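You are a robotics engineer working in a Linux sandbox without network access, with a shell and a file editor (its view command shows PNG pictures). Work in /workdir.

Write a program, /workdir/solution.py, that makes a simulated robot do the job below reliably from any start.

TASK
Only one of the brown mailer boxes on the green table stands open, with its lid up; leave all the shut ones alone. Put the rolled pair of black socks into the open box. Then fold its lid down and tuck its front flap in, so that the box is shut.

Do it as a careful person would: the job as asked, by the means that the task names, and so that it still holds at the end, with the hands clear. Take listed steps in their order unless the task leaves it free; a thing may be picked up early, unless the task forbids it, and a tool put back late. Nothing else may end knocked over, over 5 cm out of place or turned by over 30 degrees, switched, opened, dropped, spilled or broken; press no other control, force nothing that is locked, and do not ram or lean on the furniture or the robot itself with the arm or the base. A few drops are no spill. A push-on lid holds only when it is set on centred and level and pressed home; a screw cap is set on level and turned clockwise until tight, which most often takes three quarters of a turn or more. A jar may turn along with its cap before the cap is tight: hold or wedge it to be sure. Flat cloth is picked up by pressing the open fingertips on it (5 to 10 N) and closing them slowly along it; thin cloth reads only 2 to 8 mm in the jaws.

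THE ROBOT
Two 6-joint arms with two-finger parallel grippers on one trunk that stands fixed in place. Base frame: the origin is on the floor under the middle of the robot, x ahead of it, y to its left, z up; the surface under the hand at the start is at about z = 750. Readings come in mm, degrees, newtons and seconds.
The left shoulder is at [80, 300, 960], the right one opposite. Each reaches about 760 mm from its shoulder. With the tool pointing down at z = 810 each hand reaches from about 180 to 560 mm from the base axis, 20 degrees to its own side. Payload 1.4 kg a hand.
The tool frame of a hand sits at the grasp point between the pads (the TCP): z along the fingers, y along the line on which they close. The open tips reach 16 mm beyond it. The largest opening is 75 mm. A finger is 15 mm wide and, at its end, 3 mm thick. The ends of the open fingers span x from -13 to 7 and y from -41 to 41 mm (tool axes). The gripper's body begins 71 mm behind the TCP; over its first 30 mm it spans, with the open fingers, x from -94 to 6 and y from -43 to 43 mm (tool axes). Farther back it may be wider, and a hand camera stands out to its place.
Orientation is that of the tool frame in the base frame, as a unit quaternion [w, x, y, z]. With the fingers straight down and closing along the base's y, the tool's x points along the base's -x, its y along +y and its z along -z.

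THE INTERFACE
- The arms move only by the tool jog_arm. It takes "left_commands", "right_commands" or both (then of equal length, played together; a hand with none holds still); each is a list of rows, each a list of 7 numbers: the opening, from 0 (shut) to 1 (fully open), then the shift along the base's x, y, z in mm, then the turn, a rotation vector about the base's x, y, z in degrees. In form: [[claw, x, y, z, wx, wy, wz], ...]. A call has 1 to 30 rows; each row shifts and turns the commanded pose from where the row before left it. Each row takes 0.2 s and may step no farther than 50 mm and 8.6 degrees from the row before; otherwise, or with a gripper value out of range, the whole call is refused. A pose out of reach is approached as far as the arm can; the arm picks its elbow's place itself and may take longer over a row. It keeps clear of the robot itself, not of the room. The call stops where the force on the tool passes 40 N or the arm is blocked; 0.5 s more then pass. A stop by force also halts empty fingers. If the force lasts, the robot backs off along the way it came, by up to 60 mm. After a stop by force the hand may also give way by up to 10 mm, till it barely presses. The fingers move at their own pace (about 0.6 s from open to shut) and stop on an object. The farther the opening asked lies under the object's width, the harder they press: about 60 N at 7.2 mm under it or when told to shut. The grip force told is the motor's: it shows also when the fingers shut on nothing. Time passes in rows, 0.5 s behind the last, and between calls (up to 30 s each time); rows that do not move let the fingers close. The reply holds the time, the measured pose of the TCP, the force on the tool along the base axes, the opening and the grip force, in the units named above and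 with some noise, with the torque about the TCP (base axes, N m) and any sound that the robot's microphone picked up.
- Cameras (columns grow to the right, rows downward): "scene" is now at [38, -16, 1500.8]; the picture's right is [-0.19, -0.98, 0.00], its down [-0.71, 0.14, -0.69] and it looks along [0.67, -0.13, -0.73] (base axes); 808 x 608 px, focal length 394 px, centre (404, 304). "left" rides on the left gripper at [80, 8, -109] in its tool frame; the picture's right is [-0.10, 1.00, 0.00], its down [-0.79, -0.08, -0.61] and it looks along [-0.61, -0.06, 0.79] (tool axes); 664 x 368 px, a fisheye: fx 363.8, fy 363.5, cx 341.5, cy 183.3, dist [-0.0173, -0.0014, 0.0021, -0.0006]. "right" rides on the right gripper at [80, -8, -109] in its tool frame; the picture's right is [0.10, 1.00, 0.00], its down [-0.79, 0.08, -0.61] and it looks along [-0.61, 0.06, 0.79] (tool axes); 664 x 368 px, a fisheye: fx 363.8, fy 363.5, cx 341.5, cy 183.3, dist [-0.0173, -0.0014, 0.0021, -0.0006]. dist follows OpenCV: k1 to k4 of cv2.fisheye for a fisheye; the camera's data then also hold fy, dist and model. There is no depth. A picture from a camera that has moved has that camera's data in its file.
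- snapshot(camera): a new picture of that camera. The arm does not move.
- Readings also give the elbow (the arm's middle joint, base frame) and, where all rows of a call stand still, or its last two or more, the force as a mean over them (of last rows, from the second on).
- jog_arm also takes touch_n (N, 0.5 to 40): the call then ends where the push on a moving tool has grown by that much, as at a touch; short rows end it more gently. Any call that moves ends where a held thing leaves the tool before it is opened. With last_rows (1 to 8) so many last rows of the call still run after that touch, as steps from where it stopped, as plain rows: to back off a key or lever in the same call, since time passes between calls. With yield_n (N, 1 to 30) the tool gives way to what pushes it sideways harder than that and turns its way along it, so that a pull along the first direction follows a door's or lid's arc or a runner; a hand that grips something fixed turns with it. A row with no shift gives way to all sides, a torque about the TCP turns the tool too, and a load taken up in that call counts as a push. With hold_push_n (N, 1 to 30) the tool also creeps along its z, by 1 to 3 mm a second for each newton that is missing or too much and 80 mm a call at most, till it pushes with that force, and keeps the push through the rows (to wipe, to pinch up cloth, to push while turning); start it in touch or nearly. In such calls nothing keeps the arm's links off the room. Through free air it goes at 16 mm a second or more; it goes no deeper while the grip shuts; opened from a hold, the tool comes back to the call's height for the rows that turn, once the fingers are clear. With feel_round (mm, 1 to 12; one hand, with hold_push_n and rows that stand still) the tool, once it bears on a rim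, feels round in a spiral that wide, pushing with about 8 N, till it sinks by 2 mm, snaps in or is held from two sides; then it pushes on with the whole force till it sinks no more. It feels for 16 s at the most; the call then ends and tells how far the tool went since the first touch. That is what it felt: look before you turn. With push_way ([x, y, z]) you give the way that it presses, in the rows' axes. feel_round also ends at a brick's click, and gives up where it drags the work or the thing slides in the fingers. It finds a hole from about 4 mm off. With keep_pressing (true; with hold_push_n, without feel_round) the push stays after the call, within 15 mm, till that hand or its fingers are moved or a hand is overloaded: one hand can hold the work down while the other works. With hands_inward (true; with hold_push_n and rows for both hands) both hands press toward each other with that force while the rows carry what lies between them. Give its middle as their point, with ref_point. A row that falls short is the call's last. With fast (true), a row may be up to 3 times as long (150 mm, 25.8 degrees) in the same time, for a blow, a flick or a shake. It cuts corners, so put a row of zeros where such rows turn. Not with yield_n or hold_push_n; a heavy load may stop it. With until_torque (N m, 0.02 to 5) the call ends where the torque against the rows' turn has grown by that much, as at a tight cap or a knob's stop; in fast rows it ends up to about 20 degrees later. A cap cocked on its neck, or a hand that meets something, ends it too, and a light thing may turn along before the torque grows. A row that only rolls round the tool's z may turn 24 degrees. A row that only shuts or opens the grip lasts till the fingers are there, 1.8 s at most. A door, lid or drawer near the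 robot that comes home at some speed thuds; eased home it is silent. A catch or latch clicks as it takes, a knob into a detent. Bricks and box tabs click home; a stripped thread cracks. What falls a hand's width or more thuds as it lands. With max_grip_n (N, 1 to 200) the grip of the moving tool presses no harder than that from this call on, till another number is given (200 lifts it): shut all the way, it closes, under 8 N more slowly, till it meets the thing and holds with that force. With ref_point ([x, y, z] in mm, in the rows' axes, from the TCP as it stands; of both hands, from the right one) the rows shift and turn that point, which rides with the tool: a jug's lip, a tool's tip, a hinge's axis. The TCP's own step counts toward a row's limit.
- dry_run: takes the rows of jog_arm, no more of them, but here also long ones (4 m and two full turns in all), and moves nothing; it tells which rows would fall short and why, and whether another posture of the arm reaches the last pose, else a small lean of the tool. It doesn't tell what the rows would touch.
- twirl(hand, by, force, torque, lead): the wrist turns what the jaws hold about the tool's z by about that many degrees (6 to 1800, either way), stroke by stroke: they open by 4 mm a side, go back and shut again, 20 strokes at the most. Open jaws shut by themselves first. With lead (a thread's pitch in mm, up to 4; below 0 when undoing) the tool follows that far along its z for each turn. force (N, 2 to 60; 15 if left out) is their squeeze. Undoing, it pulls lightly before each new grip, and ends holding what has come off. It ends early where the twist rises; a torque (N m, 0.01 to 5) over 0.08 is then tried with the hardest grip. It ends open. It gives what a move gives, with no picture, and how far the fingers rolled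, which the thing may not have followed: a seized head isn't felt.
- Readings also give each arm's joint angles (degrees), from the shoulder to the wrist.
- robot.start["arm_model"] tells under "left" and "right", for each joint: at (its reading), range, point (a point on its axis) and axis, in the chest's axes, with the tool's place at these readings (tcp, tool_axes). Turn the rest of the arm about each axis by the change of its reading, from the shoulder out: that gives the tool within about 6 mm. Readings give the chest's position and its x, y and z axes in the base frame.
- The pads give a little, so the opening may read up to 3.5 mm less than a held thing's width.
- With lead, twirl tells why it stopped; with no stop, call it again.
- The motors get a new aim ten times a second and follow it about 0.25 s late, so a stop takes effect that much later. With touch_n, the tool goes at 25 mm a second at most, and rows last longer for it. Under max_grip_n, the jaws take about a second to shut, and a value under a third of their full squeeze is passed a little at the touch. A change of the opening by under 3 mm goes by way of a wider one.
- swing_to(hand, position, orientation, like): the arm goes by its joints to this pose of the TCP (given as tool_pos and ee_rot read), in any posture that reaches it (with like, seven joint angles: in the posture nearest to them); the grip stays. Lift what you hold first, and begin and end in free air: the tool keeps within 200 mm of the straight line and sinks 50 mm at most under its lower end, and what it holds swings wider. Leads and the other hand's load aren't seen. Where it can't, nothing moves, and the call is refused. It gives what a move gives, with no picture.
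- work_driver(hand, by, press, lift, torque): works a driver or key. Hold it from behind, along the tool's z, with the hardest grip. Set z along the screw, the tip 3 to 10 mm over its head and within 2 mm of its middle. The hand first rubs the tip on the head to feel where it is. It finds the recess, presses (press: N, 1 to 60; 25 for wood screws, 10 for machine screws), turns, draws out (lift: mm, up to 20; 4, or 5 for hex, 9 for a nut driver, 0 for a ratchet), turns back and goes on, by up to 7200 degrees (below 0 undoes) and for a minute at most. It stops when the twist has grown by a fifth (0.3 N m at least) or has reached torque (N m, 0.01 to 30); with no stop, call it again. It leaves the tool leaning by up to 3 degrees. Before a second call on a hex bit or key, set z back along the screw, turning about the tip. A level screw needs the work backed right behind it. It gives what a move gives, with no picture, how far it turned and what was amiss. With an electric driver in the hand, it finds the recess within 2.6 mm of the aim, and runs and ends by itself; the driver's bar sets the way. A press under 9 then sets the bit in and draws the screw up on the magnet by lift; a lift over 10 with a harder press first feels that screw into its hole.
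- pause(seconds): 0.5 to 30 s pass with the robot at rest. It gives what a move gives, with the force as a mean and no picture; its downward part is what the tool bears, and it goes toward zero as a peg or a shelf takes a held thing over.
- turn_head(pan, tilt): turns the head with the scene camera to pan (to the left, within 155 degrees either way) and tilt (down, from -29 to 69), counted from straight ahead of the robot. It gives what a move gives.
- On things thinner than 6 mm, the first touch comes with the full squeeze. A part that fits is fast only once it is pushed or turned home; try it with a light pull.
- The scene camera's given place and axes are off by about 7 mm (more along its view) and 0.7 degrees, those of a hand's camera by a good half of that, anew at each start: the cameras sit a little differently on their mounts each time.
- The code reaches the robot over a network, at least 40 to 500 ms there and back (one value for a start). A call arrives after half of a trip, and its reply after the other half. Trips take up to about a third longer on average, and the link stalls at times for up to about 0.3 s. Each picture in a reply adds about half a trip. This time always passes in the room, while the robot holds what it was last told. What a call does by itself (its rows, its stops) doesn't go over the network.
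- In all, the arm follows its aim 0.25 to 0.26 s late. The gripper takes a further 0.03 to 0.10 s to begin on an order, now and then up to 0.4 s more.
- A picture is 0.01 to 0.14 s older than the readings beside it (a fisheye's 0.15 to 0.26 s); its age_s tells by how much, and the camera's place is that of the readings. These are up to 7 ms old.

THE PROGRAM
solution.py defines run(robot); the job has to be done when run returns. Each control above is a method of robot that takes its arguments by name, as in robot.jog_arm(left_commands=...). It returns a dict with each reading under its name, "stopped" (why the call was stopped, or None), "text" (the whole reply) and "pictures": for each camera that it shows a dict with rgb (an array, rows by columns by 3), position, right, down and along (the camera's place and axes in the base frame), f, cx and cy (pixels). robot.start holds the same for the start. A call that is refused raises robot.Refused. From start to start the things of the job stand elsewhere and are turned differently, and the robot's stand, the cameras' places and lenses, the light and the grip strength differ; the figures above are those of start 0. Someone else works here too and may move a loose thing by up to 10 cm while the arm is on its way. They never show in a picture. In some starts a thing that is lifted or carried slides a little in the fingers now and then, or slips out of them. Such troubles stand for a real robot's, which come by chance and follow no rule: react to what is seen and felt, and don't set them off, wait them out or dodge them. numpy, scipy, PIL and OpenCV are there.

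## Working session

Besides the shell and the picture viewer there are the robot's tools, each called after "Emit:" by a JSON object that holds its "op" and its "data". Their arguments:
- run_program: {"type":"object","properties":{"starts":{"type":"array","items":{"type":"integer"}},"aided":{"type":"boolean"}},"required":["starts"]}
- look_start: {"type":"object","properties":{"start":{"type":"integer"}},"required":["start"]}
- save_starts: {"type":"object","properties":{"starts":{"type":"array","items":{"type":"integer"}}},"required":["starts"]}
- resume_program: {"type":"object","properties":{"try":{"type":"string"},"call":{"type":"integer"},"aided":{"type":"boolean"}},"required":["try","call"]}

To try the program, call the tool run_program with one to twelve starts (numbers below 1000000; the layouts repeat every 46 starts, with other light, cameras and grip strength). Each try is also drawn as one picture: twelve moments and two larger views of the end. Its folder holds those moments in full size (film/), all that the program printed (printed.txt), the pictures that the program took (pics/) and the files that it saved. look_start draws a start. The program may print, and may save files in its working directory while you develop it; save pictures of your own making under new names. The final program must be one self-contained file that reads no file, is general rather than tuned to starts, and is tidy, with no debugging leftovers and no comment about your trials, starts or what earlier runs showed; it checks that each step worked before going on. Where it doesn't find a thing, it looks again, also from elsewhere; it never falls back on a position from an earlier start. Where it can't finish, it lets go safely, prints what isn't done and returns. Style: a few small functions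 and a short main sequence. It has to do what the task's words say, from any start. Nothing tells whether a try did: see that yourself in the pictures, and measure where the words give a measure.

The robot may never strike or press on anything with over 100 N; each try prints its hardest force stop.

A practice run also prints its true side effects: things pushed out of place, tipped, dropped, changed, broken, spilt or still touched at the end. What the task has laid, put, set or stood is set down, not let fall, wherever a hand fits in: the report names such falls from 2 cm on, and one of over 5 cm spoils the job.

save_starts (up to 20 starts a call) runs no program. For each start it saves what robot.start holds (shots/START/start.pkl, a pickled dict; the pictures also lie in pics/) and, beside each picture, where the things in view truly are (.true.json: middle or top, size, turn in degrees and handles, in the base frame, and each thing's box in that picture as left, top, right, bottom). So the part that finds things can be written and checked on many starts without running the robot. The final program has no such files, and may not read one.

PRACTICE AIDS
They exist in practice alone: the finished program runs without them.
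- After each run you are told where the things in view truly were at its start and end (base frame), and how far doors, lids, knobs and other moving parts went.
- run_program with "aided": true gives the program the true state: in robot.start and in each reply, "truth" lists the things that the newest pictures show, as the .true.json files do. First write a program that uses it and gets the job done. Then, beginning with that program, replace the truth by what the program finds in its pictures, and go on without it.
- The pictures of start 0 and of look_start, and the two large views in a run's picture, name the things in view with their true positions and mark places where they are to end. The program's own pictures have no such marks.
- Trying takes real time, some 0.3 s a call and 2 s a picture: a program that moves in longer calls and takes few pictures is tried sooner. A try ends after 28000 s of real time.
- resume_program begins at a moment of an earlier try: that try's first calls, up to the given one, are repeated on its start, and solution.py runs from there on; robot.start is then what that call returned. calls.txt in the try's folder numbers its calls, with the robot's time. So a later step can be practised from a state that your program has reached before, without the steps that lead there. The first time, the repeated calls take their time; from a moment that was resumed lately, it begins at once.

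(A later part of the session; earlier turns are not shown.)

```bash
cd /workdir/dev; cat main.py
```

```text
"""Put the rolled socks into the open mailer box, fold its lid down and tuck its front flap in.

Lengths are in mm. Angles are in radians, except those of the lid and the flap (degrees, 0 is shut).
"""
from copy import copy
from dataclasses import astuple, dataclass, replace
from itertools import product

import cv2
import numpy as np
from scipy.optimize import minimize
from scipy.spatial.transform import Rotation

TABLE = 750.0
HALF_DEPTH, HALF_WIDTH, WALL, LID, FLAP = 151.0, 180.0, 84.0, 302.0, 78.0
ROLL_HALF, ROLL_WIDE, ROLL_HIGH = 41.0, 27.0, 23.5  # half the length, width and height of the rolled socks

SIDES = {"left": 1, "right": -1}
TRUNK = np.array([[0, 0, 700], [160, 400, 195]])  # its middle and half its size
UPPER, FORE, FORE_BEND, WRIST, HAND, CRANK = 264.0, 252.2, np.radians(13.76), 74.0, 166.3, 44.0
LIMITS = np.radians([[-140, 140], [-85, 115], [20, 165], [-85, 85], [-82, 82], [-114, 114]]).T
LEVERS = np.array([1.5, 1.5, 1.2, 0.8, 0.6, 0.3])  # how much each joint's turn counts in the length of a way
FOLDED, ASIDE = np.array([[0, -0.25, 2.0, 1.2, 0, 0], [1.8, 0.3, 1.5, 1.2, 0, 0]])
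OPENING, SQUEEZED = 75.0, 30.0  # the jaws when open and on the roll
TIP = np.array([0.0, 0.0, 15.0])  # the shut fingertips, in the tool frame
HELD = np.array([-4.0, 0.0, -2.0])  # the middle of the held roll, in the tool frame
CARRY = 140.0  # lift that takes the roll over the wall of the box
DROOP = 8.0  # the soft arms hang lower than they read
SQUEEZE = 8.0  # newtons, light enough not to sink the fingers into the socks

UP, LEVEL = np.array([[0.0, 0.0, 1.0], [1.0, 1.0, 0.0]])
CORNERS = np.array(list(product((-1, 1), repeat=3)))
ATTITUDES = Rotation.random(40000, random_state=0).as_matrix()
RNG = np.random.default_rng(0)


class Trouble(Exception):
    """A step did not go as planned."""


# ---------------------------------------------------------------- geometry

def unit(v):
    return v / np.linalg.norm(v, axis=-1, keepdims=True)


def about(axis, angle):
    return Rotation.from_rotvec(np.multiply.outer(angle, np.eye(3)[axis])).as_matrix()


def block(centre, half, axes=np.eye(3)):
    return np.array(centre, float), axes, half * np.ones(3)


@dataclass
class Box:
    """The mailer. Its x runs from the front wall to the hinge of the lid."""
    x: float
    y: float
    yaw: float
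    lid: float = 80.0
    flap: float = 90.0

    def __post_init__(self):
        """Lid and flap reach from their hinges along their -x; their z points out of the box."""
        self.origin, self.axes = np.array([self.x, self.y, TABLE]), about(2, self.yaw)
        hinge = self.origin + self.axes @ [HALF_DEPTH - 1, 0, WALL - 2]
        lid, flap = self.axes @ about(1, np.radians([self.lid, self.lid + self.flap - 90]))
        self.frames = {"tray": (self.origin, self.axes), "lid": (hinge, lid), "flap": (hinge - LID * lid[:, 0], flap)}

    def point(self, part, local):
        origin, axes = self.frames[part]
        return origin + np.asarray(local, float) @ axes.T

    def inward(self, part):
        return -self.frames[part][1][:, 2]

    def local(self, point):
        return (point - self.origin) @ self.axes

    def blocks(self):
        panels = [("lid", [-LID / 2, 0, 0], [LID / 2, 168, 2]), ("flap", [-FLAP / 2, 0, 0], [FLAP / 2, 176, 2])]
        for s in (-1, 1):
            panels += [("lid", [-LID / 2, s * 167, -34], [LID / 2, 2, 34]), ("flap", [-35, s * 174, -35], [35, 2, 35]),
                       ("tray", [s * 148, 0, 42], [3, HALF_WIDTH, 42]), ("tray", [0, s * 174, 42], [HALF_DEPTH, 6, 42])]
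        return [block(self.point(part, centre), half, self.frames[part][1]) for part, centre, half in panels]

    def swept(self):
        """Blocks for the box and for the room that its lid passes through on the way down."""
        stages = [replace(self, lid=lid) for lid in np.arange(self.lid - 15, -10, -15)]
        return self.blocks() + [block(b.point("lid", [-190, 0, -35]), [190, 176, 35], b.frames["lid"][1]) for b in stages]

    def solids(self):
        """Convex sets of points that together give the outline: tray, lid, flap, dust flaps and ears."""
        parts = [("tray", (CORNERS + UP) * [HALF_DEPTH, HALF_WIDTH, WALL / 2]),
                 ("lid", list(product((0, -LID), (-168, 168), (0,)))),
                 ("flap", list(product((0, -FLAP), (-175, 175), (-1, 2))))]
        for s in (-1, 1):
            parts += [("lid", [(x, s * 168, z) for x, z in ((0, 0), (-8, -67), (-262, -67), (-284, -45), (-297, 0))]),
                      ("flap", [(x, s * 175, z) for x, z in ((-3, 0), (-75, 0), (-65, -35), (-39, -61), (-3, -70))])]
        return [self.point(*part) for part in parts]

    def shift_from(self, other):
        return np.linalg.norm(self.solids()[0] - other.solids()[0], axis=1).max()


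@dataclass
class Roll:
    """The rolled socks: a cylinder that lies on its side."""
    x: float
    y: float
    z: float
    yaw: float

    def __post_init__(self):
        self.centre = np.array([self.x, self.y, self.z])

    def solids(self):
        a = np.linspace(0, 4 * np.pi, 48, endpoint=False)
        rims = np.c_[np.repeat([-ROLL_HALF, ROLL_HALF], 24), ROLL_WIDE * np.cos(a), ROLL_HIGH * np.sin(a)]
        return [self.centre + rims @ about(2, self.yaw).T]

    def shift_from(self, other):
        return np.hypot(self.x - other.x, self.y - other.y)

    def stowed_in(self, box):
        """Whether it lies in the box, clear of where the dust flaps come down."""
        return abs(box.local(self.centre)[0]) < HALF_DEPTH and abs(box.local(self.solids()[0])[:, 1]).max() < 158


# ---------------------------------------------------------------- kinematics and planning

def inverse(base, p, R):
    """Joint angles (n x 6) for n tool poses; beyond the reach, those of the stretched arm."""
    p, R = np.atleast_2d(p), R.reshape(-1, 3, 3)
    w = p - HAND * R[:, :, 2] - CRANK * R[:, :, 0] - base
    yaw = np.arctan2(w[:, 1], w[:, 0])
    M = about(2, -yaw) @ R
    pitch = np.arctan2(M[:, 0, 2], M[:, 2, 2]) % (2 * np.pi)
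    side, roll = -np.arcsin(np.clip(M[:, 1, 2], -1, 1)), np.arctan2(M[:, 1, 0], M[:, 1, 1])
    r, h = np.hypot(w[:, 0], w[:, 1]) - 20 - WRIST * np.sin(pitch), w[:, 2] - WRIST * np.cos(pitch)
    bend = np.arccos(np.clip((r * r + h * h - UPPER ** 2 - FORE ** 2) / (2 * UPPER * FORE), -1, 1))
    shoulder = np.arctan2(r, h) - np.arctan2(FORE * np.sin(bend), UPPER + FORE * np.cos(bend))
    return np.stack([yaw, shoulder, bend + FORE_BEND, pitch - shoulder - bend - FORE_BEND, side, roll], 1)


def forward(base, q):
    """Tool places, tool axes and the places of shoulder, elbow and both wrist joints, for n postures."""
    q = np.atleast_2d(q)
    plane, pitch = about(2, q[:, 0]), q[:, 1:4].sum(1)
    joints = [base + 20 * plane[:, :, 0]]
    for length, angle in (UPPER, q[:, 1]), (FORE, q[:, 1] + q[:, 2] - FORE_BEND), (WRIST, pitch):
        joints.append(joints[-1] + length * (plane @ about(1, angle))[:, :, 2])
    R = plane @ about(1, pitch) @ about(0, q[:, 4]) @ about(2, q[:, 5])
    return joints[-1] + R @ [CRANK, 0, HAND], R, np.stack(joints, 1)


def joint_room(q):
    return np.minimum(q - LIMITS[0], LIMITS[1] - q)


def balls(base, q, width, loaded=False):
    """The arm as balls: their centres for n postures, their radii and the clearance wanted round each."""
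    finger = [(-9, 1, 12, 3), (3, 1, 12, 3), (0, 3, -5, 6), (-14, 3, -5, 6), (-3, 7, -25, 9), (-24, 7, -25, 9),
              (-7, 12, -50, 13), (-40, 12, -48, 13), (-70, 12, -62, 13)]
    hand = [(x, s * (y + width / 2), z, r) for x, y, z, r in finger for s in (-1, 1)]
    hand += [(x, y, -82, 18) for x in (-12, -44, -76) for y in (-28, 28)] + [(-44, 0, -115, 30), (-78, 0, -100, 16)]
    hand += [(x, 0, -118, 9) for x in (0, 25, 50)] + [(87, 0, -118, 22)] + [(*HELD, 45)] * loaded
    hand = np.array(hand)
    links = np.array([[0, 0, 0, 4], [0, 0, 4, 0], [0, 1, 3, 0], [0, 2, 2, 0], [0, 3, 1, 0], [0, 4, 0, 0]]) / 4
    p, R, joints = forward(base, q)
    motor = joints[:, 3] - 45 * (R @ about(2, -np.atleast_2d(q)[:, 5]))[:, :, 0]
    centres = np.concatenate([p[:, None] + hand[:, :3] @ R.transpose(0, 2, 1), motor[:, None], links @ joints], 1)
    return centres, np.r_[hand[:, 3], 36, 40, 45, 40, 40, 45, 55], np.r_[np.clip(0.3 * (12 - hand[:, 2]), 0, 30), [35] * 7]


def crowding(body, blocks, extra=0):
    """How badly each ball of each posture lacks clearance: 0 with all that is wanted, towards 1 at a touch."""
    centres, radii, wanted = body
    room = 2 * (centres[..., 2] - TABLE - radii)
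    for centre, axes, half in blocks:
        x, y, z = np.moveaxis(np.abs((centres - centre) @ axes) - half, -1, 0)
        outside = np.sqrt(x.clip(0) ** 2 + y.clip(0) ** 2 + z.clip(0) ** 2)
        room = np.minimum(room, outside + np.maximum(np.maximum(x, y), z).clip(max=0) - radii)
    return ((wanted + extra - room).clip(0) / (wanted + extra + 8)) ** 2


def posture_cost(base, q, width, blocks):
    cost, fit = np.full(len(q), np.inf), joint_room(q).min(1) > 0
    if fit.any():
        strain = (np.maximum(0.25 - joint_room(q[fit]), 0) ** 2).sum(1)
        cost[fit] = 10 * crowding(balls(base, q[fit], width), blocks).max(1) + 3 * strain
    return cost


def plan_way(start, goal, crowded):
    """Cost and postures of a short way to the goal on which no ball is much more crowded than at the ends."""
    def cost(a, b):
        a, b = np.broadcast_arrays(np.atleast_2d(a), b)
        lengths = np.linalg.norm((b - a) * LEVERS, axis=1)
        counts = (lengths / 0.13).astype(int) + 3
        along, firsts = crowded(np.concatenate(list(map(np.linspace, a, b, counts)))), counts.cumsum() - counts
        excess = np.maximum.reduceat((along - allowed).max(1), firsts).clip(0)
        return lengths * (1 + 8 * np.add.reduceat(along.max(1), firsts) / counts) + 200 * excess

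    allowed = crowded(np.array([start, goal])).max(0) + 0.08
    best = cost(start, goal)[0], [goal]
    if best[0] < 1.3 * np.linalg.norm((goal - start) * LEVERS) + 0.5:
        return best
    mixes = (RNG.dirichlet([0.6, 0.6, 0.3], (1500, 6)) * np.c_[start, goal, FOLDED]).sum(2)
    vias = np.clip(mixes + RNG.uniform(0, 0.5, (1500, 1)) * RNG.normal(size=(1500, 6)), *LIMITS)
    vias = vias[np.argsort((crowded(vias) - 0.05).max(1).clip(0), kind="stable")[:250]]
    ends = cost(start, vias)[:, None] + cost(goal, vias)
    least = ends + np.linalg.norm((vias[:, None] - vias) * LEVERS, axis=2)
    for pairs in np.argsort(least, None)[:2000].reshape(10, -1):
        i, j = np.divmod(pairs, len(vias))
        if least[i[0], j[0]] > 0.9 * best[0]:
            break
        totals = ends[i, j] + cost(vias[i], vias[j])
        if totals.min() < best[0]:
            best = totals.min(), [vias[i[totals.argmin()]], vias[j[totals.argmin()]], goal]
    return best


def plan_stroke(base, steps):
    """Cost and postures of a smooth stroke of the shut fingertips through steps of (place, aim, blocks)."""
    total, strokes = np.zeros(1), None
    for tip, aim, blocks in steps:
        q = inverse(base, tip - ATTITUDES @ TIP, ATTITUDES)
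        tried = np.flatnonzero((joint_room(q).min(1) > 0) & (ATTITUDES[:, :, 2] @ aim > -0.7))[:2500]
        if not len(tried):
            return np.inf, None
        cost = posture_cost(base, q[tried], 0, blocks) + 0.4 * (1 - ATTITUDES[tried, :, 2] @ aim)
        kept = np.argsort(cost)[:800]
        q, cost = q[tried[kept], None], cost[kept]
        if strokes is None:
            total, strokes = cost, q
        else:
            sums = total + 3 * ((q - strokes[:, -1]) ** 2).sum(2)
            total, strokes = cost + sums.min(1), np.concatenate([strokes[sums.argmin(1)], q], 1)
    return total.min(), strokes[total.argmin()]


def pose_round(centre, floor, yaw, lean, slant, dip=0.0):
    """Tool poses round a roll, leaning about its axis and slanting along it: place when open, axes, place when shut."""
    def above_floor(width):
        tips = np.array(list(product((-6, 7), (-3 - width / 2, 3 + width / 2), (16,))))
        return p + np.outer((floor - p[:, 2] - (R[:, 2] @ tips.T).min(1)).clip(0), UP)
    R = about(2, yaw) @ about(1, dip) @ about(0, lean) @ about(1, np.pi + slant)
    p = centre - R @ HELD
    return above_floor(OPENING), R, above_floor(SQUEEZED)


def raised(base, p, R):
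    """The poses at carrying height, tipped outward a little so that they stay within reach."""
    return p + CARRY * UP, Rotation.from_rotvec(0.14 * unit(np.cross(p - base, UP))).as_matrix() @ R


def plan_grasp(base, now, roll, slant, blocks):
    """Cost and tool pose of the best grasp with this slant; at the end of the reach it may fall a little short."""
    skew, lean, short = np.array(list(product(np.radians((-8, 0, 8, 172, 180, 188)), np.radians(range(-66, 67, 3)), range(0, 49, 8)))).T
    centre = roll.centre + np.outer(short, unit((base - roll.centre) * LEVEL))
    p, R, shut = pose_round(centre, roll.z - ROLL_HIGH, roll.yaw + skew, lean, slant)
    q, before = inverse(base, p, R), inverse(base, p - 70 * R[:, :, 2], R)
    cost = np.maximum(posture_cost(base, q, OPENING, blocks), posture_cost(base, inverse(base, shut, R), SQUEEZED, blocks))
    cost += 0.5 * posture_cost(base, before, OPENING, blocks)
    cost += 6 * lean ** 2 + slant ** 2 + 40 * np.sin(skew) ** 2 + 0.25 * short + 0.05 * (q[:, 5] - now[5]) ** 4
    return cost.min(), *(part[cost.argmin()] for part in (p, R, shut))


def plan_release(base, box, slant, blocks):
    """Cost and tool pose of the best way to lay a roll that is held with this slant on the floor of the box."""
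    span = np.array([100, 110, np.pi, 0.9, 0.35])
    tried = span * RNG.uniform(-1, 1, (3000, 5))
    for spread in (0.15, 0.08, 0.04, 0):
        u, v, yaw, lean, dip = tried.T
        centre = box.point("tray", np.c_[u, v, 3 + ROLL_HIGH * np.cos(dip) + ROLL_HALF * abs(np.sin(dip))])
        p, R, shut = pose_round(centre, TABLE + 4, box.yaw + yaw, lean, slant, dip)
        c, s = abs(np.cos(yaw)), abs(np.sin(yaw))
        room = np.minimum(143 - abs(u) - ROLL_HALF * c - ROLL_WIDE * s, 155 - abs(v) - ROLL_HALF * s - ROLL_WIDE * c)
        cost = posture_cost(base, inverse(base, shut, R), 2 * SQUEEZED, blocks)
        cost += posture_cost(base, inverse(base, *raised(base, p, R)), OPENING, blocks)
        cost += 3 * lean ** 2 + 15 * dip ** 2 + 10 * np.maximum(1 - room / 35, 0) ** 2 + (v / 150) ** 2
        best = tried[np.argsort(cost)[:10]]
        tried = np.r_[best, np.repeat(best, 30, 0) + spread * span * RNG.normal(size=(300, 5))]
    return cost.min(), *(part[cost.argmin()] for part in (p, R, shut))


def cheapest(plans, what):
    """The plan (cost, ...) of the least cost, without that cost."""
    cost, *plan = min(plans, key=lambda plan: plan[0], default=[np.inf])
    if cost > 40:
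        raise Trouble(f"no hand can {what}")
    return plan


# ---------------------------------------------------------------- vision

def zoom(image, k):
    return cv2.resize(image, None, fx=k, fy=k, interpolation=cv2.INTER_AREA if k < 1 else cv2.INTER_LINEAR)
< truncated lines 302-523 >
..., 0]) * [1, s, 1] @ self.axes.T
                for a, b in zip(cuts, cuts[1:]) for s in (-1, 1)]


class Station:
    """The robot and what it knows of its table."""

    def __init__(self, robot):
        self.robot = robot
        self.arms = [Arm(robot, side) for side in SIDES]
        self.box = None
        self.offsets = {"scene": np.zeros(3)}
        for arm in self.arms:
            view = View(robot.start["pictures"][arm.side])
            self.offsets[arm.side] = camera_offset(view, arm.fingers())

    def other(self, arm):
        return self.arms[arm is self.arms[0]]

    def picture(self, camera):
        reply = self.robot.pause(seconds=0.5)
        for arm in self.arms:
            arm.read(reply)
        return View(self.robot.snapshot(camera=camera)["pictures"][camera], self.offsets[camera])

    def look(self):
        deck = TRUNK[0] + CORNERS[1::2] * TRUNK[1]
        return self.picture("scene").without([deck] + [s for arm in self.arms for s in arm.outline()])

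    def look_from(self, arm):
        view = self.picture(arm.side)
        return view.without(arm.fingers(2) + [arm.at + (CORNERS * [50, 70, 12] + [-44, 0, -74]) @ arm.axes.T])

    def face(self, point):
        x, y, z = point - self.robot.start["pictures"]["scene"]["position"]
        self.robot.turn_head(pan=float(np.degrees(np.arctan2(y, x))), tilt=min(65.0, float(np.degrees(np.arctan2(-z, np.hypot(x, y))))))

    def fixtures(self, arm):
        """What an arm has to keep clear of besides the box: the robot itself and whatever stands behind the box."""
        trunk = [block(*TRUNK), block([-20, 0, 1200], [70, 70, 400])]
        behind = block(self.box.point("tray", [520, 0, 400]), [200, 1000, 400], self.box.axes)
        return trunk + [block(a.base, [50, 50, 70]) for a in self.arms] + [behind]

    def travel(self, arm, goal):
        """Take an arm to a posture, over whatever lies on the table; a load stays over the table."""
        def crowded(q):
            body = balls(arm.base, q, max(arm.width, OPENING * arm.claw), arm.loaded)
            overhang = (-self.box.local(body[0][:, 0])[:, 0] - HALF_DEPTH).clip(0) / 150 * arm.loaded
            return np.c_[crowding(body, blocks, extra=30), overhang]
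        blocks = [block([0, 0, TABLE], [2000, 2000, 95]), *self.box.blocks(), *self.fixtures(arm), *self.other(arm).blocks()]
        if arm.p[2] < TABLE + 130:
            arm.move((np.r_[arm.p[:2], TABLE + 180], arm.R))
        arm.follow(*cheapest([plan_way(arm.q, goal, crowded)], "find a clear way"))

    def hover(self, arm, p, R):
        self.travel(arm, inverse(arm.base, *raised(arm.base, p, R))[0].clip(*LIMITS))

    def park(self, arm, outward=0.6):
        """Fold an arm up, turned outward and clear of the lid's way."""
        q = np.array([(arm.sign * yaw, *FOLDED[1:]) for yaw in np.arange(-0.4, 1.7, 0.1)])
        cost = 30 * crowding(balls(arm.base, q, OPENING), self.box.swept(), extra=30).max(1) + abs(arm.sign * q[:, 0] - outward)
        if abs(q[cost.argmin()] - arm.q).max() > 0.07:
            self.travel(arm, q[cost.argmin()])

    def align(self, view, roll, seen):
        """Shift the head camera, and the box with it, so that it shows the roll where a hand has seen it from close by."""
        if not view.fisheye:
            shift = 0.8 * (seen.centre - roll.centre) * LEVEL
            self.offsets["scene"] = self.offsets["scene"] + shift @ view.axes
            self.box = replace(self.box, x=self.box.x + shift[0], y=self.box.y + shift[1])

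    def recheck(self, folds=None):
        """Find the box anew, in one of the given states of lid and flap; tell whether it stands where it stood."""
        old, view = self.box, self.look()
        places = [(old.x + dx, old.y + dy, old.yaw + a) for dx, dy, a in product(*[range(-120, 121, 40)] * 2, (-0.3, 0, 0.3))]
        box = fit_box(view, [Box(*place, *fold) for place in places for fold in folds or [(old.lid, old.flap)]])
        if box is None:
            raise Trouble("the box does not show where and how it should")
        self.box = box
        return box.shift_from(old) < 10


# ---------------------------------------------------------------- the job

def find_box(station):
    """Find the open box, turning the head if need be, and get both arms out of the way."""
    guesses = [Box(*g) for g in product(range(250, 900, 60), range(-600, 601, 60), np.radians(range(-80, 81, 20)))]
    for y in (None, 0, 400, -400):
        if y is not None:
            station.face(np.array([550, y, TABLE + 100]))
        station.box = fit_box(station.look(), guesses)
        if station.box:
            break
    else:
        raise Trouble("the open box is not in sight")
    for arm in station.arms:
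        station.park(arm)
    station.face(station.box.point("tray", [-30, 60, 60]))
    station.recheck()


def views_of_table(station):
    """Pictures from one viewpoint after another."""
    yield station.look()
    station.travel(station.arms[0], ASIDE)
    yield station.look()
    for outward in (1.0, 0.0, 0.6):
        for arm in station.arms:
            station.park(arm, outward)
        yield station.look()
        yield from map(station.look_from, station.arms)


def find_socks(station):
    """A view that shows the socks, and the roll in it."""
    for view in views_of_table(station):
        if roll := find_roll(view, station.box):
            return view, roll
    raise Trouble("the socks are not in sight")


def look_closely(station, arm, roll):
    """The roll as the hand's camera sees it, or None if it does not lie near where it should."""
    match, seen = fit_roll(behind_walls(station.look_from(arm), station.box, roll.centre), roll)
    near = seen.shift_from(roll) < 65 and abs(seen.z - roll.z) < 40 and abs(np.sin(seen.yaw - roll.yaw)) < 0.5
    return seen if match > 0.6 and near else None


def choose_grasp(station, roll):
    """The arm and the slant of its hand that do best at both taking the roll and laying it into the box."""
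    plans = []
    for arm, slant in product(station.arms, np.radians(range(-48, 49, 6))):
        blocks = station.box.blocks() + station.fixtures(arm)
        cost = plan_grasp(arm.base, arm.q, roll, slant, blocks)[0]
        if cost < min([40] + [plan[0] for plan in plans]):
            plans.append((cost + plan_release(arm.base, station.box, slant, blocks)[0], arm, slant))
    return cheapest(plans, "take the socks to the box")


def grasp_of(station, arm, slant, roll):
    return cheapest([plan_grasp(arm.base, arm.q, roll, slant, station.box.blocks() + station.fixtures(arm))], "reach the socks")


def close_in(station):
    """Bring an open hand over the socks, anew if head and hand disagree on their place; gives arm, slant and roll."""
    view, roll = find_socks(station)
    for _ in range(4):
        arm, slant = choose_grasp(station, roll)
        p, R, _ = grasp_of(station, arm, slant, roll)
        arm.claw = 1
        station.hover(arm, p - 30 * R[:, 2], R)
        arm.move((p + R @ [15, 0, -100], R))
        seen = look_closely(station, arm, roll)
        if seen and seen.shift_from(roll) < 22:
            station.align(view, roll, seen)
            return arm, slant, seen
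        station.park(arm)
        before, (view, roll) = roll, find_socks(station)
        if seen and roll.shift_from(before) < 8:
            station.align(view, roll, seen)
            roll = seen
    raise Trouble("the socks do not show under the hand")


def surround(station, arm, slant, roll):
    """Bring the open fingers round the roll under the hand's camera, following it if it rolls aside; gives the grasp."""
    for distance in (45, 0):
        for _ in range(3):
            p, R, shut = grasp_of(station, arm, slant, roll)
            arm.settle(p - distance * R[:, 2], R)
            before, roll = roll, look_closely(station, arm, roll)
            if not roll:
                raise Trouble("the socks do not lie where they were seen")
            if roll.shift_from(before) < 9:
                break
    return p, R, shut


def pick_up(station, arm, slant, roll):
    """Grip the roll and lift it; if the fingers catch only its edge, draw it nearer and grip again."""
    for least in (14, 10, 4):
        p, R, shut = arm.grasp = surround(station, arm, slant, roll)
        arm.move((arm.p + 1.6 * (shut - p), R))
        arm.grip(0)
        if arm.width > least:
            return arm.move(raised(arm.base, p, R))
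        nearer = shut - 60 * R[:, 2] * LEVEL
        arm.move((nearer, R), speed=40)
        arm.grip(1, p - shut)
        roll = Roll(*(nearer + R @ HELD), np.arctan2(-R[0, 1], R[1, 1]))
    raise Trouble("the fingers find no hold on the socks")


def set_down(arm, p, R, shut):
    """Lower the roll, let go of it and feel that the hand comes away empty."""
    for _ in range(3):
        arm.move((shut + 25 * UP, R))
        arm.move((shut - 3 * UP, R), speed=40)
        arm.move((arm.p + max(0, arm.at[2] - arm.p[2]) * UP, R))
        arm.grip(1, p - shut)
        arm.move((shut + 80 * unit(2 * UP - R[:, 2]), R), speed=60)
        arm.grip(0)
        if not arm.loaded:
            return
    raise Trouble("the socks cling to the fingers")


def lay_in(station, arm, slant):
    """Carry the roll over the box and set it down on its floor."""
    for _ in range(3):
        blocks = station.box.blocks() + station.fixtures(arm)
        p, R, shut = cheapest([plan_release(arm.base, station.box, slant, blocks)], "reach into the box")
        station.hover(arm, p, R)
        if station.recheck():
            return set_down(arm, p, R, shut)
    raise Trouble("the box does not stand still")


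def stow_socks(station):
    arm, slant, roll = close_in(station)
    pick_up(station, arm, slant, roll)
    lay_in(station, arm, slant)
    station.park(arm)
    station.recheck()
    if not find_socks(station)[1].stowed_in(station.box):
        raise Trouble("the socks do not lie well inside the box")


def plan_sweep(station, arm, radius, lead):
    """A stroke that comes in behind the lid from the side, lead degrees off it, and takes it along its arc."""
    box, steps = station.box, []
    side = np.sign(box.local(arm.base)[1])
    for across, lid in [(215, box.lid), (170, box.lid), (125, box.lid)] + [(125, a) for a in np.linspace(box.lid, box.lid / 2 - lead, 5)[1:]]:
        tip, ahead = replace(box, lid=lid + lead).point("lid", [-radius, side * across, 0]), replace(box, lid=lid)
        steps.append((tip, ahead.inward("lid"), ahead.swept() + station.fixtures(arm)))
    return steps


def fold_lid(station):
    """Take the lid forward until it sinks shut by its weight."""
    for _ in range(3):
        sweeps = [(arm, plan_sweep(station, arm, *shape)) for arm in station.arms for shape in product((140, 190, 250), (12, 20, 28))]
        arm, steps = cheapest([(plan_stroke(arm.base, steps[2:3])[0], arm, steps) for arm, steps in sweeps], "reach behind the lid")
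        stroke, = cheapest([plan_stroke(arm.base, steps)], "sweep the lid down")
        station.park(station.other(arm))
        arm.claw = 0
        station.travel(arm, stroke[0])
        if station.recheck():
            break
    arm.follow(stroke[1:], speed=70)
    station.robot.pause(seconds=1.5)
    station.recheck([(0, 80), (0, 105), (15, 90), (30, 90), (75, 90)])
    if station.box.lid > 10:
        raise Trouble("the lid has not come down")


def plan_tuck(station, arm, across):
    """Cost and strokes for this arm to fold the flap while the other holds the lid down."""
    box, holder = replace(station.box, lid=0, flap=80), station.other(arm)
    stages = [(replace(box, flap=flap), 2) for flap in np.linspace(box.flap, 12, 6)]
    spot = [-58, np.clip(box.local(arm.base)[1], -across, across)]
    steps = [(b.point("flap", [*spot, gap]), b.inward("flap"), b.blocks() + station.fixtures(arm)) for b, gap in [(box, 55)] + stages]
    cost, fold = plan_stroke(arm.base, steps)
    if fold is None:
        return (cost,)
    centres, radii, _ = balls(arm.base, fold[[0, 3, -1]], 0)
    blocks = box.blocks() + station.fixtures(holder) + [block(c, r) for body in centres for c, r in zip(body, radii) if r > 20]
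    spot = [-140, np.clip(box.local(holder.base)[1], -70, 70)]
    more, hold = plan_stroke(holder.base, [(box.point("lid", [*spot, gap]), -UP, blocks) for gap in (60, 2)])
    if hold is None:
        return (more,)
    tilt = 1 + forward(holder.base, hold[-1])[1][0, 2, 2]
    return cost + more + 25 * tilt + across / 60, arm, fold, hold


def tuck_flap(station):
    """Hold the lid down with one hand and swing the flap, ears first, against the front wall with the other."""
    for _ in range(3):
        arm, fold, hold = cheapest([plan_tuck(station, *way) for way in product(station.arms, (0, 110))], "reach the front flap")
        holder = station.other(arm)
        holder.claw = arm.claw = 0
        station.park(arm)
        station.travel(holder, hold[0])
        station.travel(arm, fold[0])
        if station.recheck():
            break
    inward = station.box.axes[:, 0]
    holder.follow(hold[1:], speed=60)
    holder.move((holder.p - 44 * UP - 12 * inward, holder.R), speed=30)
    arm.thud = False
    arm.follow(fold[1:-1], speed=40)
    for _ in range(12):
        if arm.thud or (arm.p - arm.at) @ inward > 28 or station.box.local(arm.at + arm.axes @ TIP)[0] > 25 - HALF_DEPTH:
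            break
        arm.move((arm.p + 7 * inward, arm.R))
    arm.follow(fold[-2::-1], speed=80)
    holder.follow(hold[:1])
    for arm in arm, holder:
        station.park(arm)
    station.recheck([(0, 0), (0, 20), (0, 50), (0, 80)])
    if station.box.flap > 12 or station.box.lid > 8:
        raise Trouble("the front flap still stands out")


def let_go(station):
    """Put back what a hand still holds, draw the hands back and fold the arms."""
    for arm in station.arms:
        if arm.loaded:
            station.hover(arm, *arm.grasp[:2])
            set_down(arm, *arm.grasp)
        if arm.at[2] < TABLE + 110:
            arm.move((arm.at - 40 * arm.axes[:, 2], arm.axes))
    if station.box:
        for arm in station.arms:
            station.park(arm)


def attempt(step, station, tries):
    """Try a step, letting go after each try that fails; tell whether it worked."""
    for k in range(tries + 1):
        try:
            if k > 0:
                let_go(station)
            if k < tries:
                step(station)
                return True
        except (Trouble, station.robot.Refused) as trouble:
            print(f"{step.__name__}: {trouble}")
    return False


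def run(robot):
    station = Station(robot)
    steps = [(find_box, 2), (stow_socks, 6), (fold_lid, 3), (tuck_flap, 3)]
    for k, (step, tries) in enumerate(steps):
        if not attempt(step, station, tries):
            print("Not done:", ", ".join(s.__name__.replace("_", " ") for s, _ in steps[k:]))
            return
    print("The socks are in the box and the box is shut.")
```

```bash
cd /workdir/dev; cat dbg.py; cat lg.sh; cat sm.py
```

```text
# ======== debug wrapper
import pickle, time as _time
np.set_printoptions(precision=1, suppress=True, linewidth=200)
def _tell(r):
    T = r.get("truth") or []
    if isinstance(T, dict): T = T["things"]
    T = [t for t in T if 'centre' in t]
    T = [min([t for t in T if t['name'] == n], key=lambda t: np.hypot(*t['centre'][:2])) for n in sorted({t['name'] for t in T})]
    return " ".join([f"{t['name'].split()[-2][0]}{t['name'].split()[-1][0]}={t['now']}" for t in T if 'now' in t and t['name'] != 'dust flap' and (t['now'] or 'lid' in t['name'])] + [f"{t['name'].split()[-1]}={[int(c) for c in t['centre']]},{t.get('yaw')},{t.get('tilt')}" for t in T if t['name'] in ('mailer box', 'rolled socks') and 'centre' in t])
_log = open("log.txt", "w")
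def _say(*a): print(*a, file=_log, flush=True)
class _Spy:
    def __init__(s, robot): s.r = robot; s.start = robot.start; s.Refused = robot.Refused; s.n = 0; s.last = robot.start
    def __getattr__(s, name):
        def call(**kw):
            s.last = getattr(s.r, name)(**kw); s.n += 1
            if name == "snapshot": _say(f"  #{s.n} snap", kw["camera"], _tell(s.last))
            extra = [l for l in s.last["text"].split("\n") if l.startswith("heard") or "out of reach" in l]
            if extra or s.last.get("stopped"): _say(f"  #{s.n} !!", extra, s.last.get("stopped"))
            return s.last
        return call
def _wrap(owner, name, show):
    f = owner[name] if isinstance(owner, dict) else getattr(owner, name)
    def g(*a, **k):
        t = _time.process_time(); r = f(*a, **k); m = show(r, *a)
        if m is not None: _say(f"{name}[{_time.process_time() - t:.1f}s]", m)
        return r
    g.__name__ = name
    owner.__setitem__(name, g) if isinstance(owner, dict) else setattr(owner, name, g)
_G = globals()
_wrap(Arm, "jog", lambda r, a, rows: f"#{a.robot.n} {a.side[0]} t={a.robot.last['time']} n={len(rows)} at={a.at} err={a.at - a.p} {np.degrees(Rotation.from_matrix(a.axes @ a.R.T).magnitude()):.1f} q={np.degrees(a.q).round().astype(int)} F={a.robot.last[a.side + '_wrist_force']} w={a.width} {_tell(a.robot.last)}")
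_wrap(_G, "fit_box", lambda b, v, g: b and f"{b.x:.1f} {b.y:.1f} {np.degrees(b.yaw) - 90:.1f} lid {b.lid:.1f} flap {b.flap:.1f} {100 * np.array(v.shares(b.solids(), v.card, 5))}" or "none")
_wrap(_G, "fit_roll", lambda r, v, g: f"{r[0]:.2f} {r[1].centre} {np.degrees(r[1].yaw) % 180:.0f}" if v.fisheye else None)
_wrap(_G, "find_roll", lambda r, v, b: r and f"{r.centre} {np.degrees(r.yaw) % 180:.0f} local {b.local(r.centre)}" or "none")
_wrap(_G, "camera_offset", lambda r, *a: r)
_wrap(Station, "align", lambda r, s, v, a, b: f"{b.centre - a.centre}")
_wrap(_G, "cheapest", lambda r, plans, what: f"{what} {min(p[0] for p in plans):.1f}")
_wrap(_G, "choose_grasp", lambda r, *a: f"{r[0].side} {np.degrees(r[1]):.0f}")
for _n in ("find_box", "close_in", "pick_up", "set_down", "stow_socks", "fold_lid", "tuck_flap", "let_go"): _wrap(_G, _n, lambda r, *a: "========")
_run, _print = run, print
def print(*a, **k):
    _print(*a, **k)
    if "file" not in k: _say("PRINT", *a)
def run(robot):
    _run(_Spy(robot))
#!/bin/bash
# lg.sh runprefix [all]   (exact folder name or prefix)
D=/workdir/runs/$1; [ -d $D ] || D="$D*"
for d in $D; do echo "== $(basename $d)"
if [ -n "$2" ]; then grep -v -e 'clear way [0-9]\.' -e ' snap ' $d/log.txt | sed 's/bl=79.9 ff=90.0//; s/jog\[0.0s\] //; s/cheapest\[0.0s\] //; s/\[[0-9.]*s\]//; s/,None,None//; s/ ff=90.0//; s/\.[0-9]\?\([], ]\)/\1/g; s/,/ /g; s/  */ /g; s/\[ /[/g; s/ \]/]/g; s/-0\b/0/g' | python3 -c "
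import sys,re
last={}
for l in sys.stdin:
    for k,pat in (('s',r' socks=\[[^]]*\]( -?\d+ \d+)?'),('b',r' box=\[[^]]*\]( -?\d+ \d+)?'),('l',r' bl=\S+'),('f',r' ff=\S+')):
        m=re.search(pat,l)
        if m:
            if last.get(k)==m[0]: l=l.replace(m[0],'')
            last[k]=m[0]
    print(l,end='')"
else grep -v -e '^jog' -e ' snap ' -e 'clear way [0-9]\.' -e '====' -e camera_offset $d/log.txt | sed 's/  */ /g; s/cheapest\[0.0s\] //; s/\[[0-9.]*s\]//' | tr '\n' '|'; echo; fi
done
"""compact summary of run logs: sm.py PREFIX"""
import sys,glob,re
for d in sorted(glob.glob(f'/workdir/runs/{sys.argv[1]}*')):
    out=[];W={};last=None;lb=None
    for l in open(d+'/log.txt'):
        l=re.sub(r'\[[\d.]+s\]','',l.strip()); n=lambda s:[round(float(x)) for x in re.findall(r'-?\d+\.?\d*',s)]
        if l.startswith('jog'):
            m=re.search(r'#(\d+) (.) .* w=([\d.]+)',l); w=round(float(m[3]))
            if 0<w<70 and abs(w-W.get(m[2],-9))>2: out.append(f'w{w}')
            if not(0<w<70) or abs(w-W.get(m[2],-9))>2: W[m[2]]=w
            if last=='thud': out[-1]+=f"(e{round(sum(x*x for x in n(re.search(r'err=(.*?])',l)[1]))**.5)})"
            last=None
        elif l.startswith('fit_roll'): v=n(l[13:]); out.append(f'r{l[10:13]}:{v[0]},{v[1]}')
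        elif l.startswith('find_roll'): v=n(l); out.append(f'R{v[0]},{v[1]}' if v else 'Rnone')
        elif l.startswith('fit_box'):
            v=n(l)
            if not v: out.append('Bnone')
            elif not lb or max(abs(a-b) for a,b in zip(v[:5],lb[:5]))>6: out.append('B'+','.join(map(str,v[:5]))); lb=v
        elif l.startswith('align'): out.append('A%d,%d'%tuple(n(l)[:2]))
        elif l.startswith('choose'): out.append(l[13]+l.split()[-1])
        elif l.startswith('cheapest') and float(l.split()[-1])>(12 if 'clear way' in l else 5): out.append('c_'+'_'.join(l.split()[-2:]))
        elif '!!' in l:
            s=re.sub(r"\[|\]|'|heard: | None|; the commanded.*",'',l).replace(' !! ',':'); out.append(s); last='thud' if 'thud' in s else None
        elif l.startswith('PRINT'): out.append('OK' if 'is shut' in l else '<<'+l[6:]+'>>')
    print(d.split('/')[-1],' '.join(out))
```

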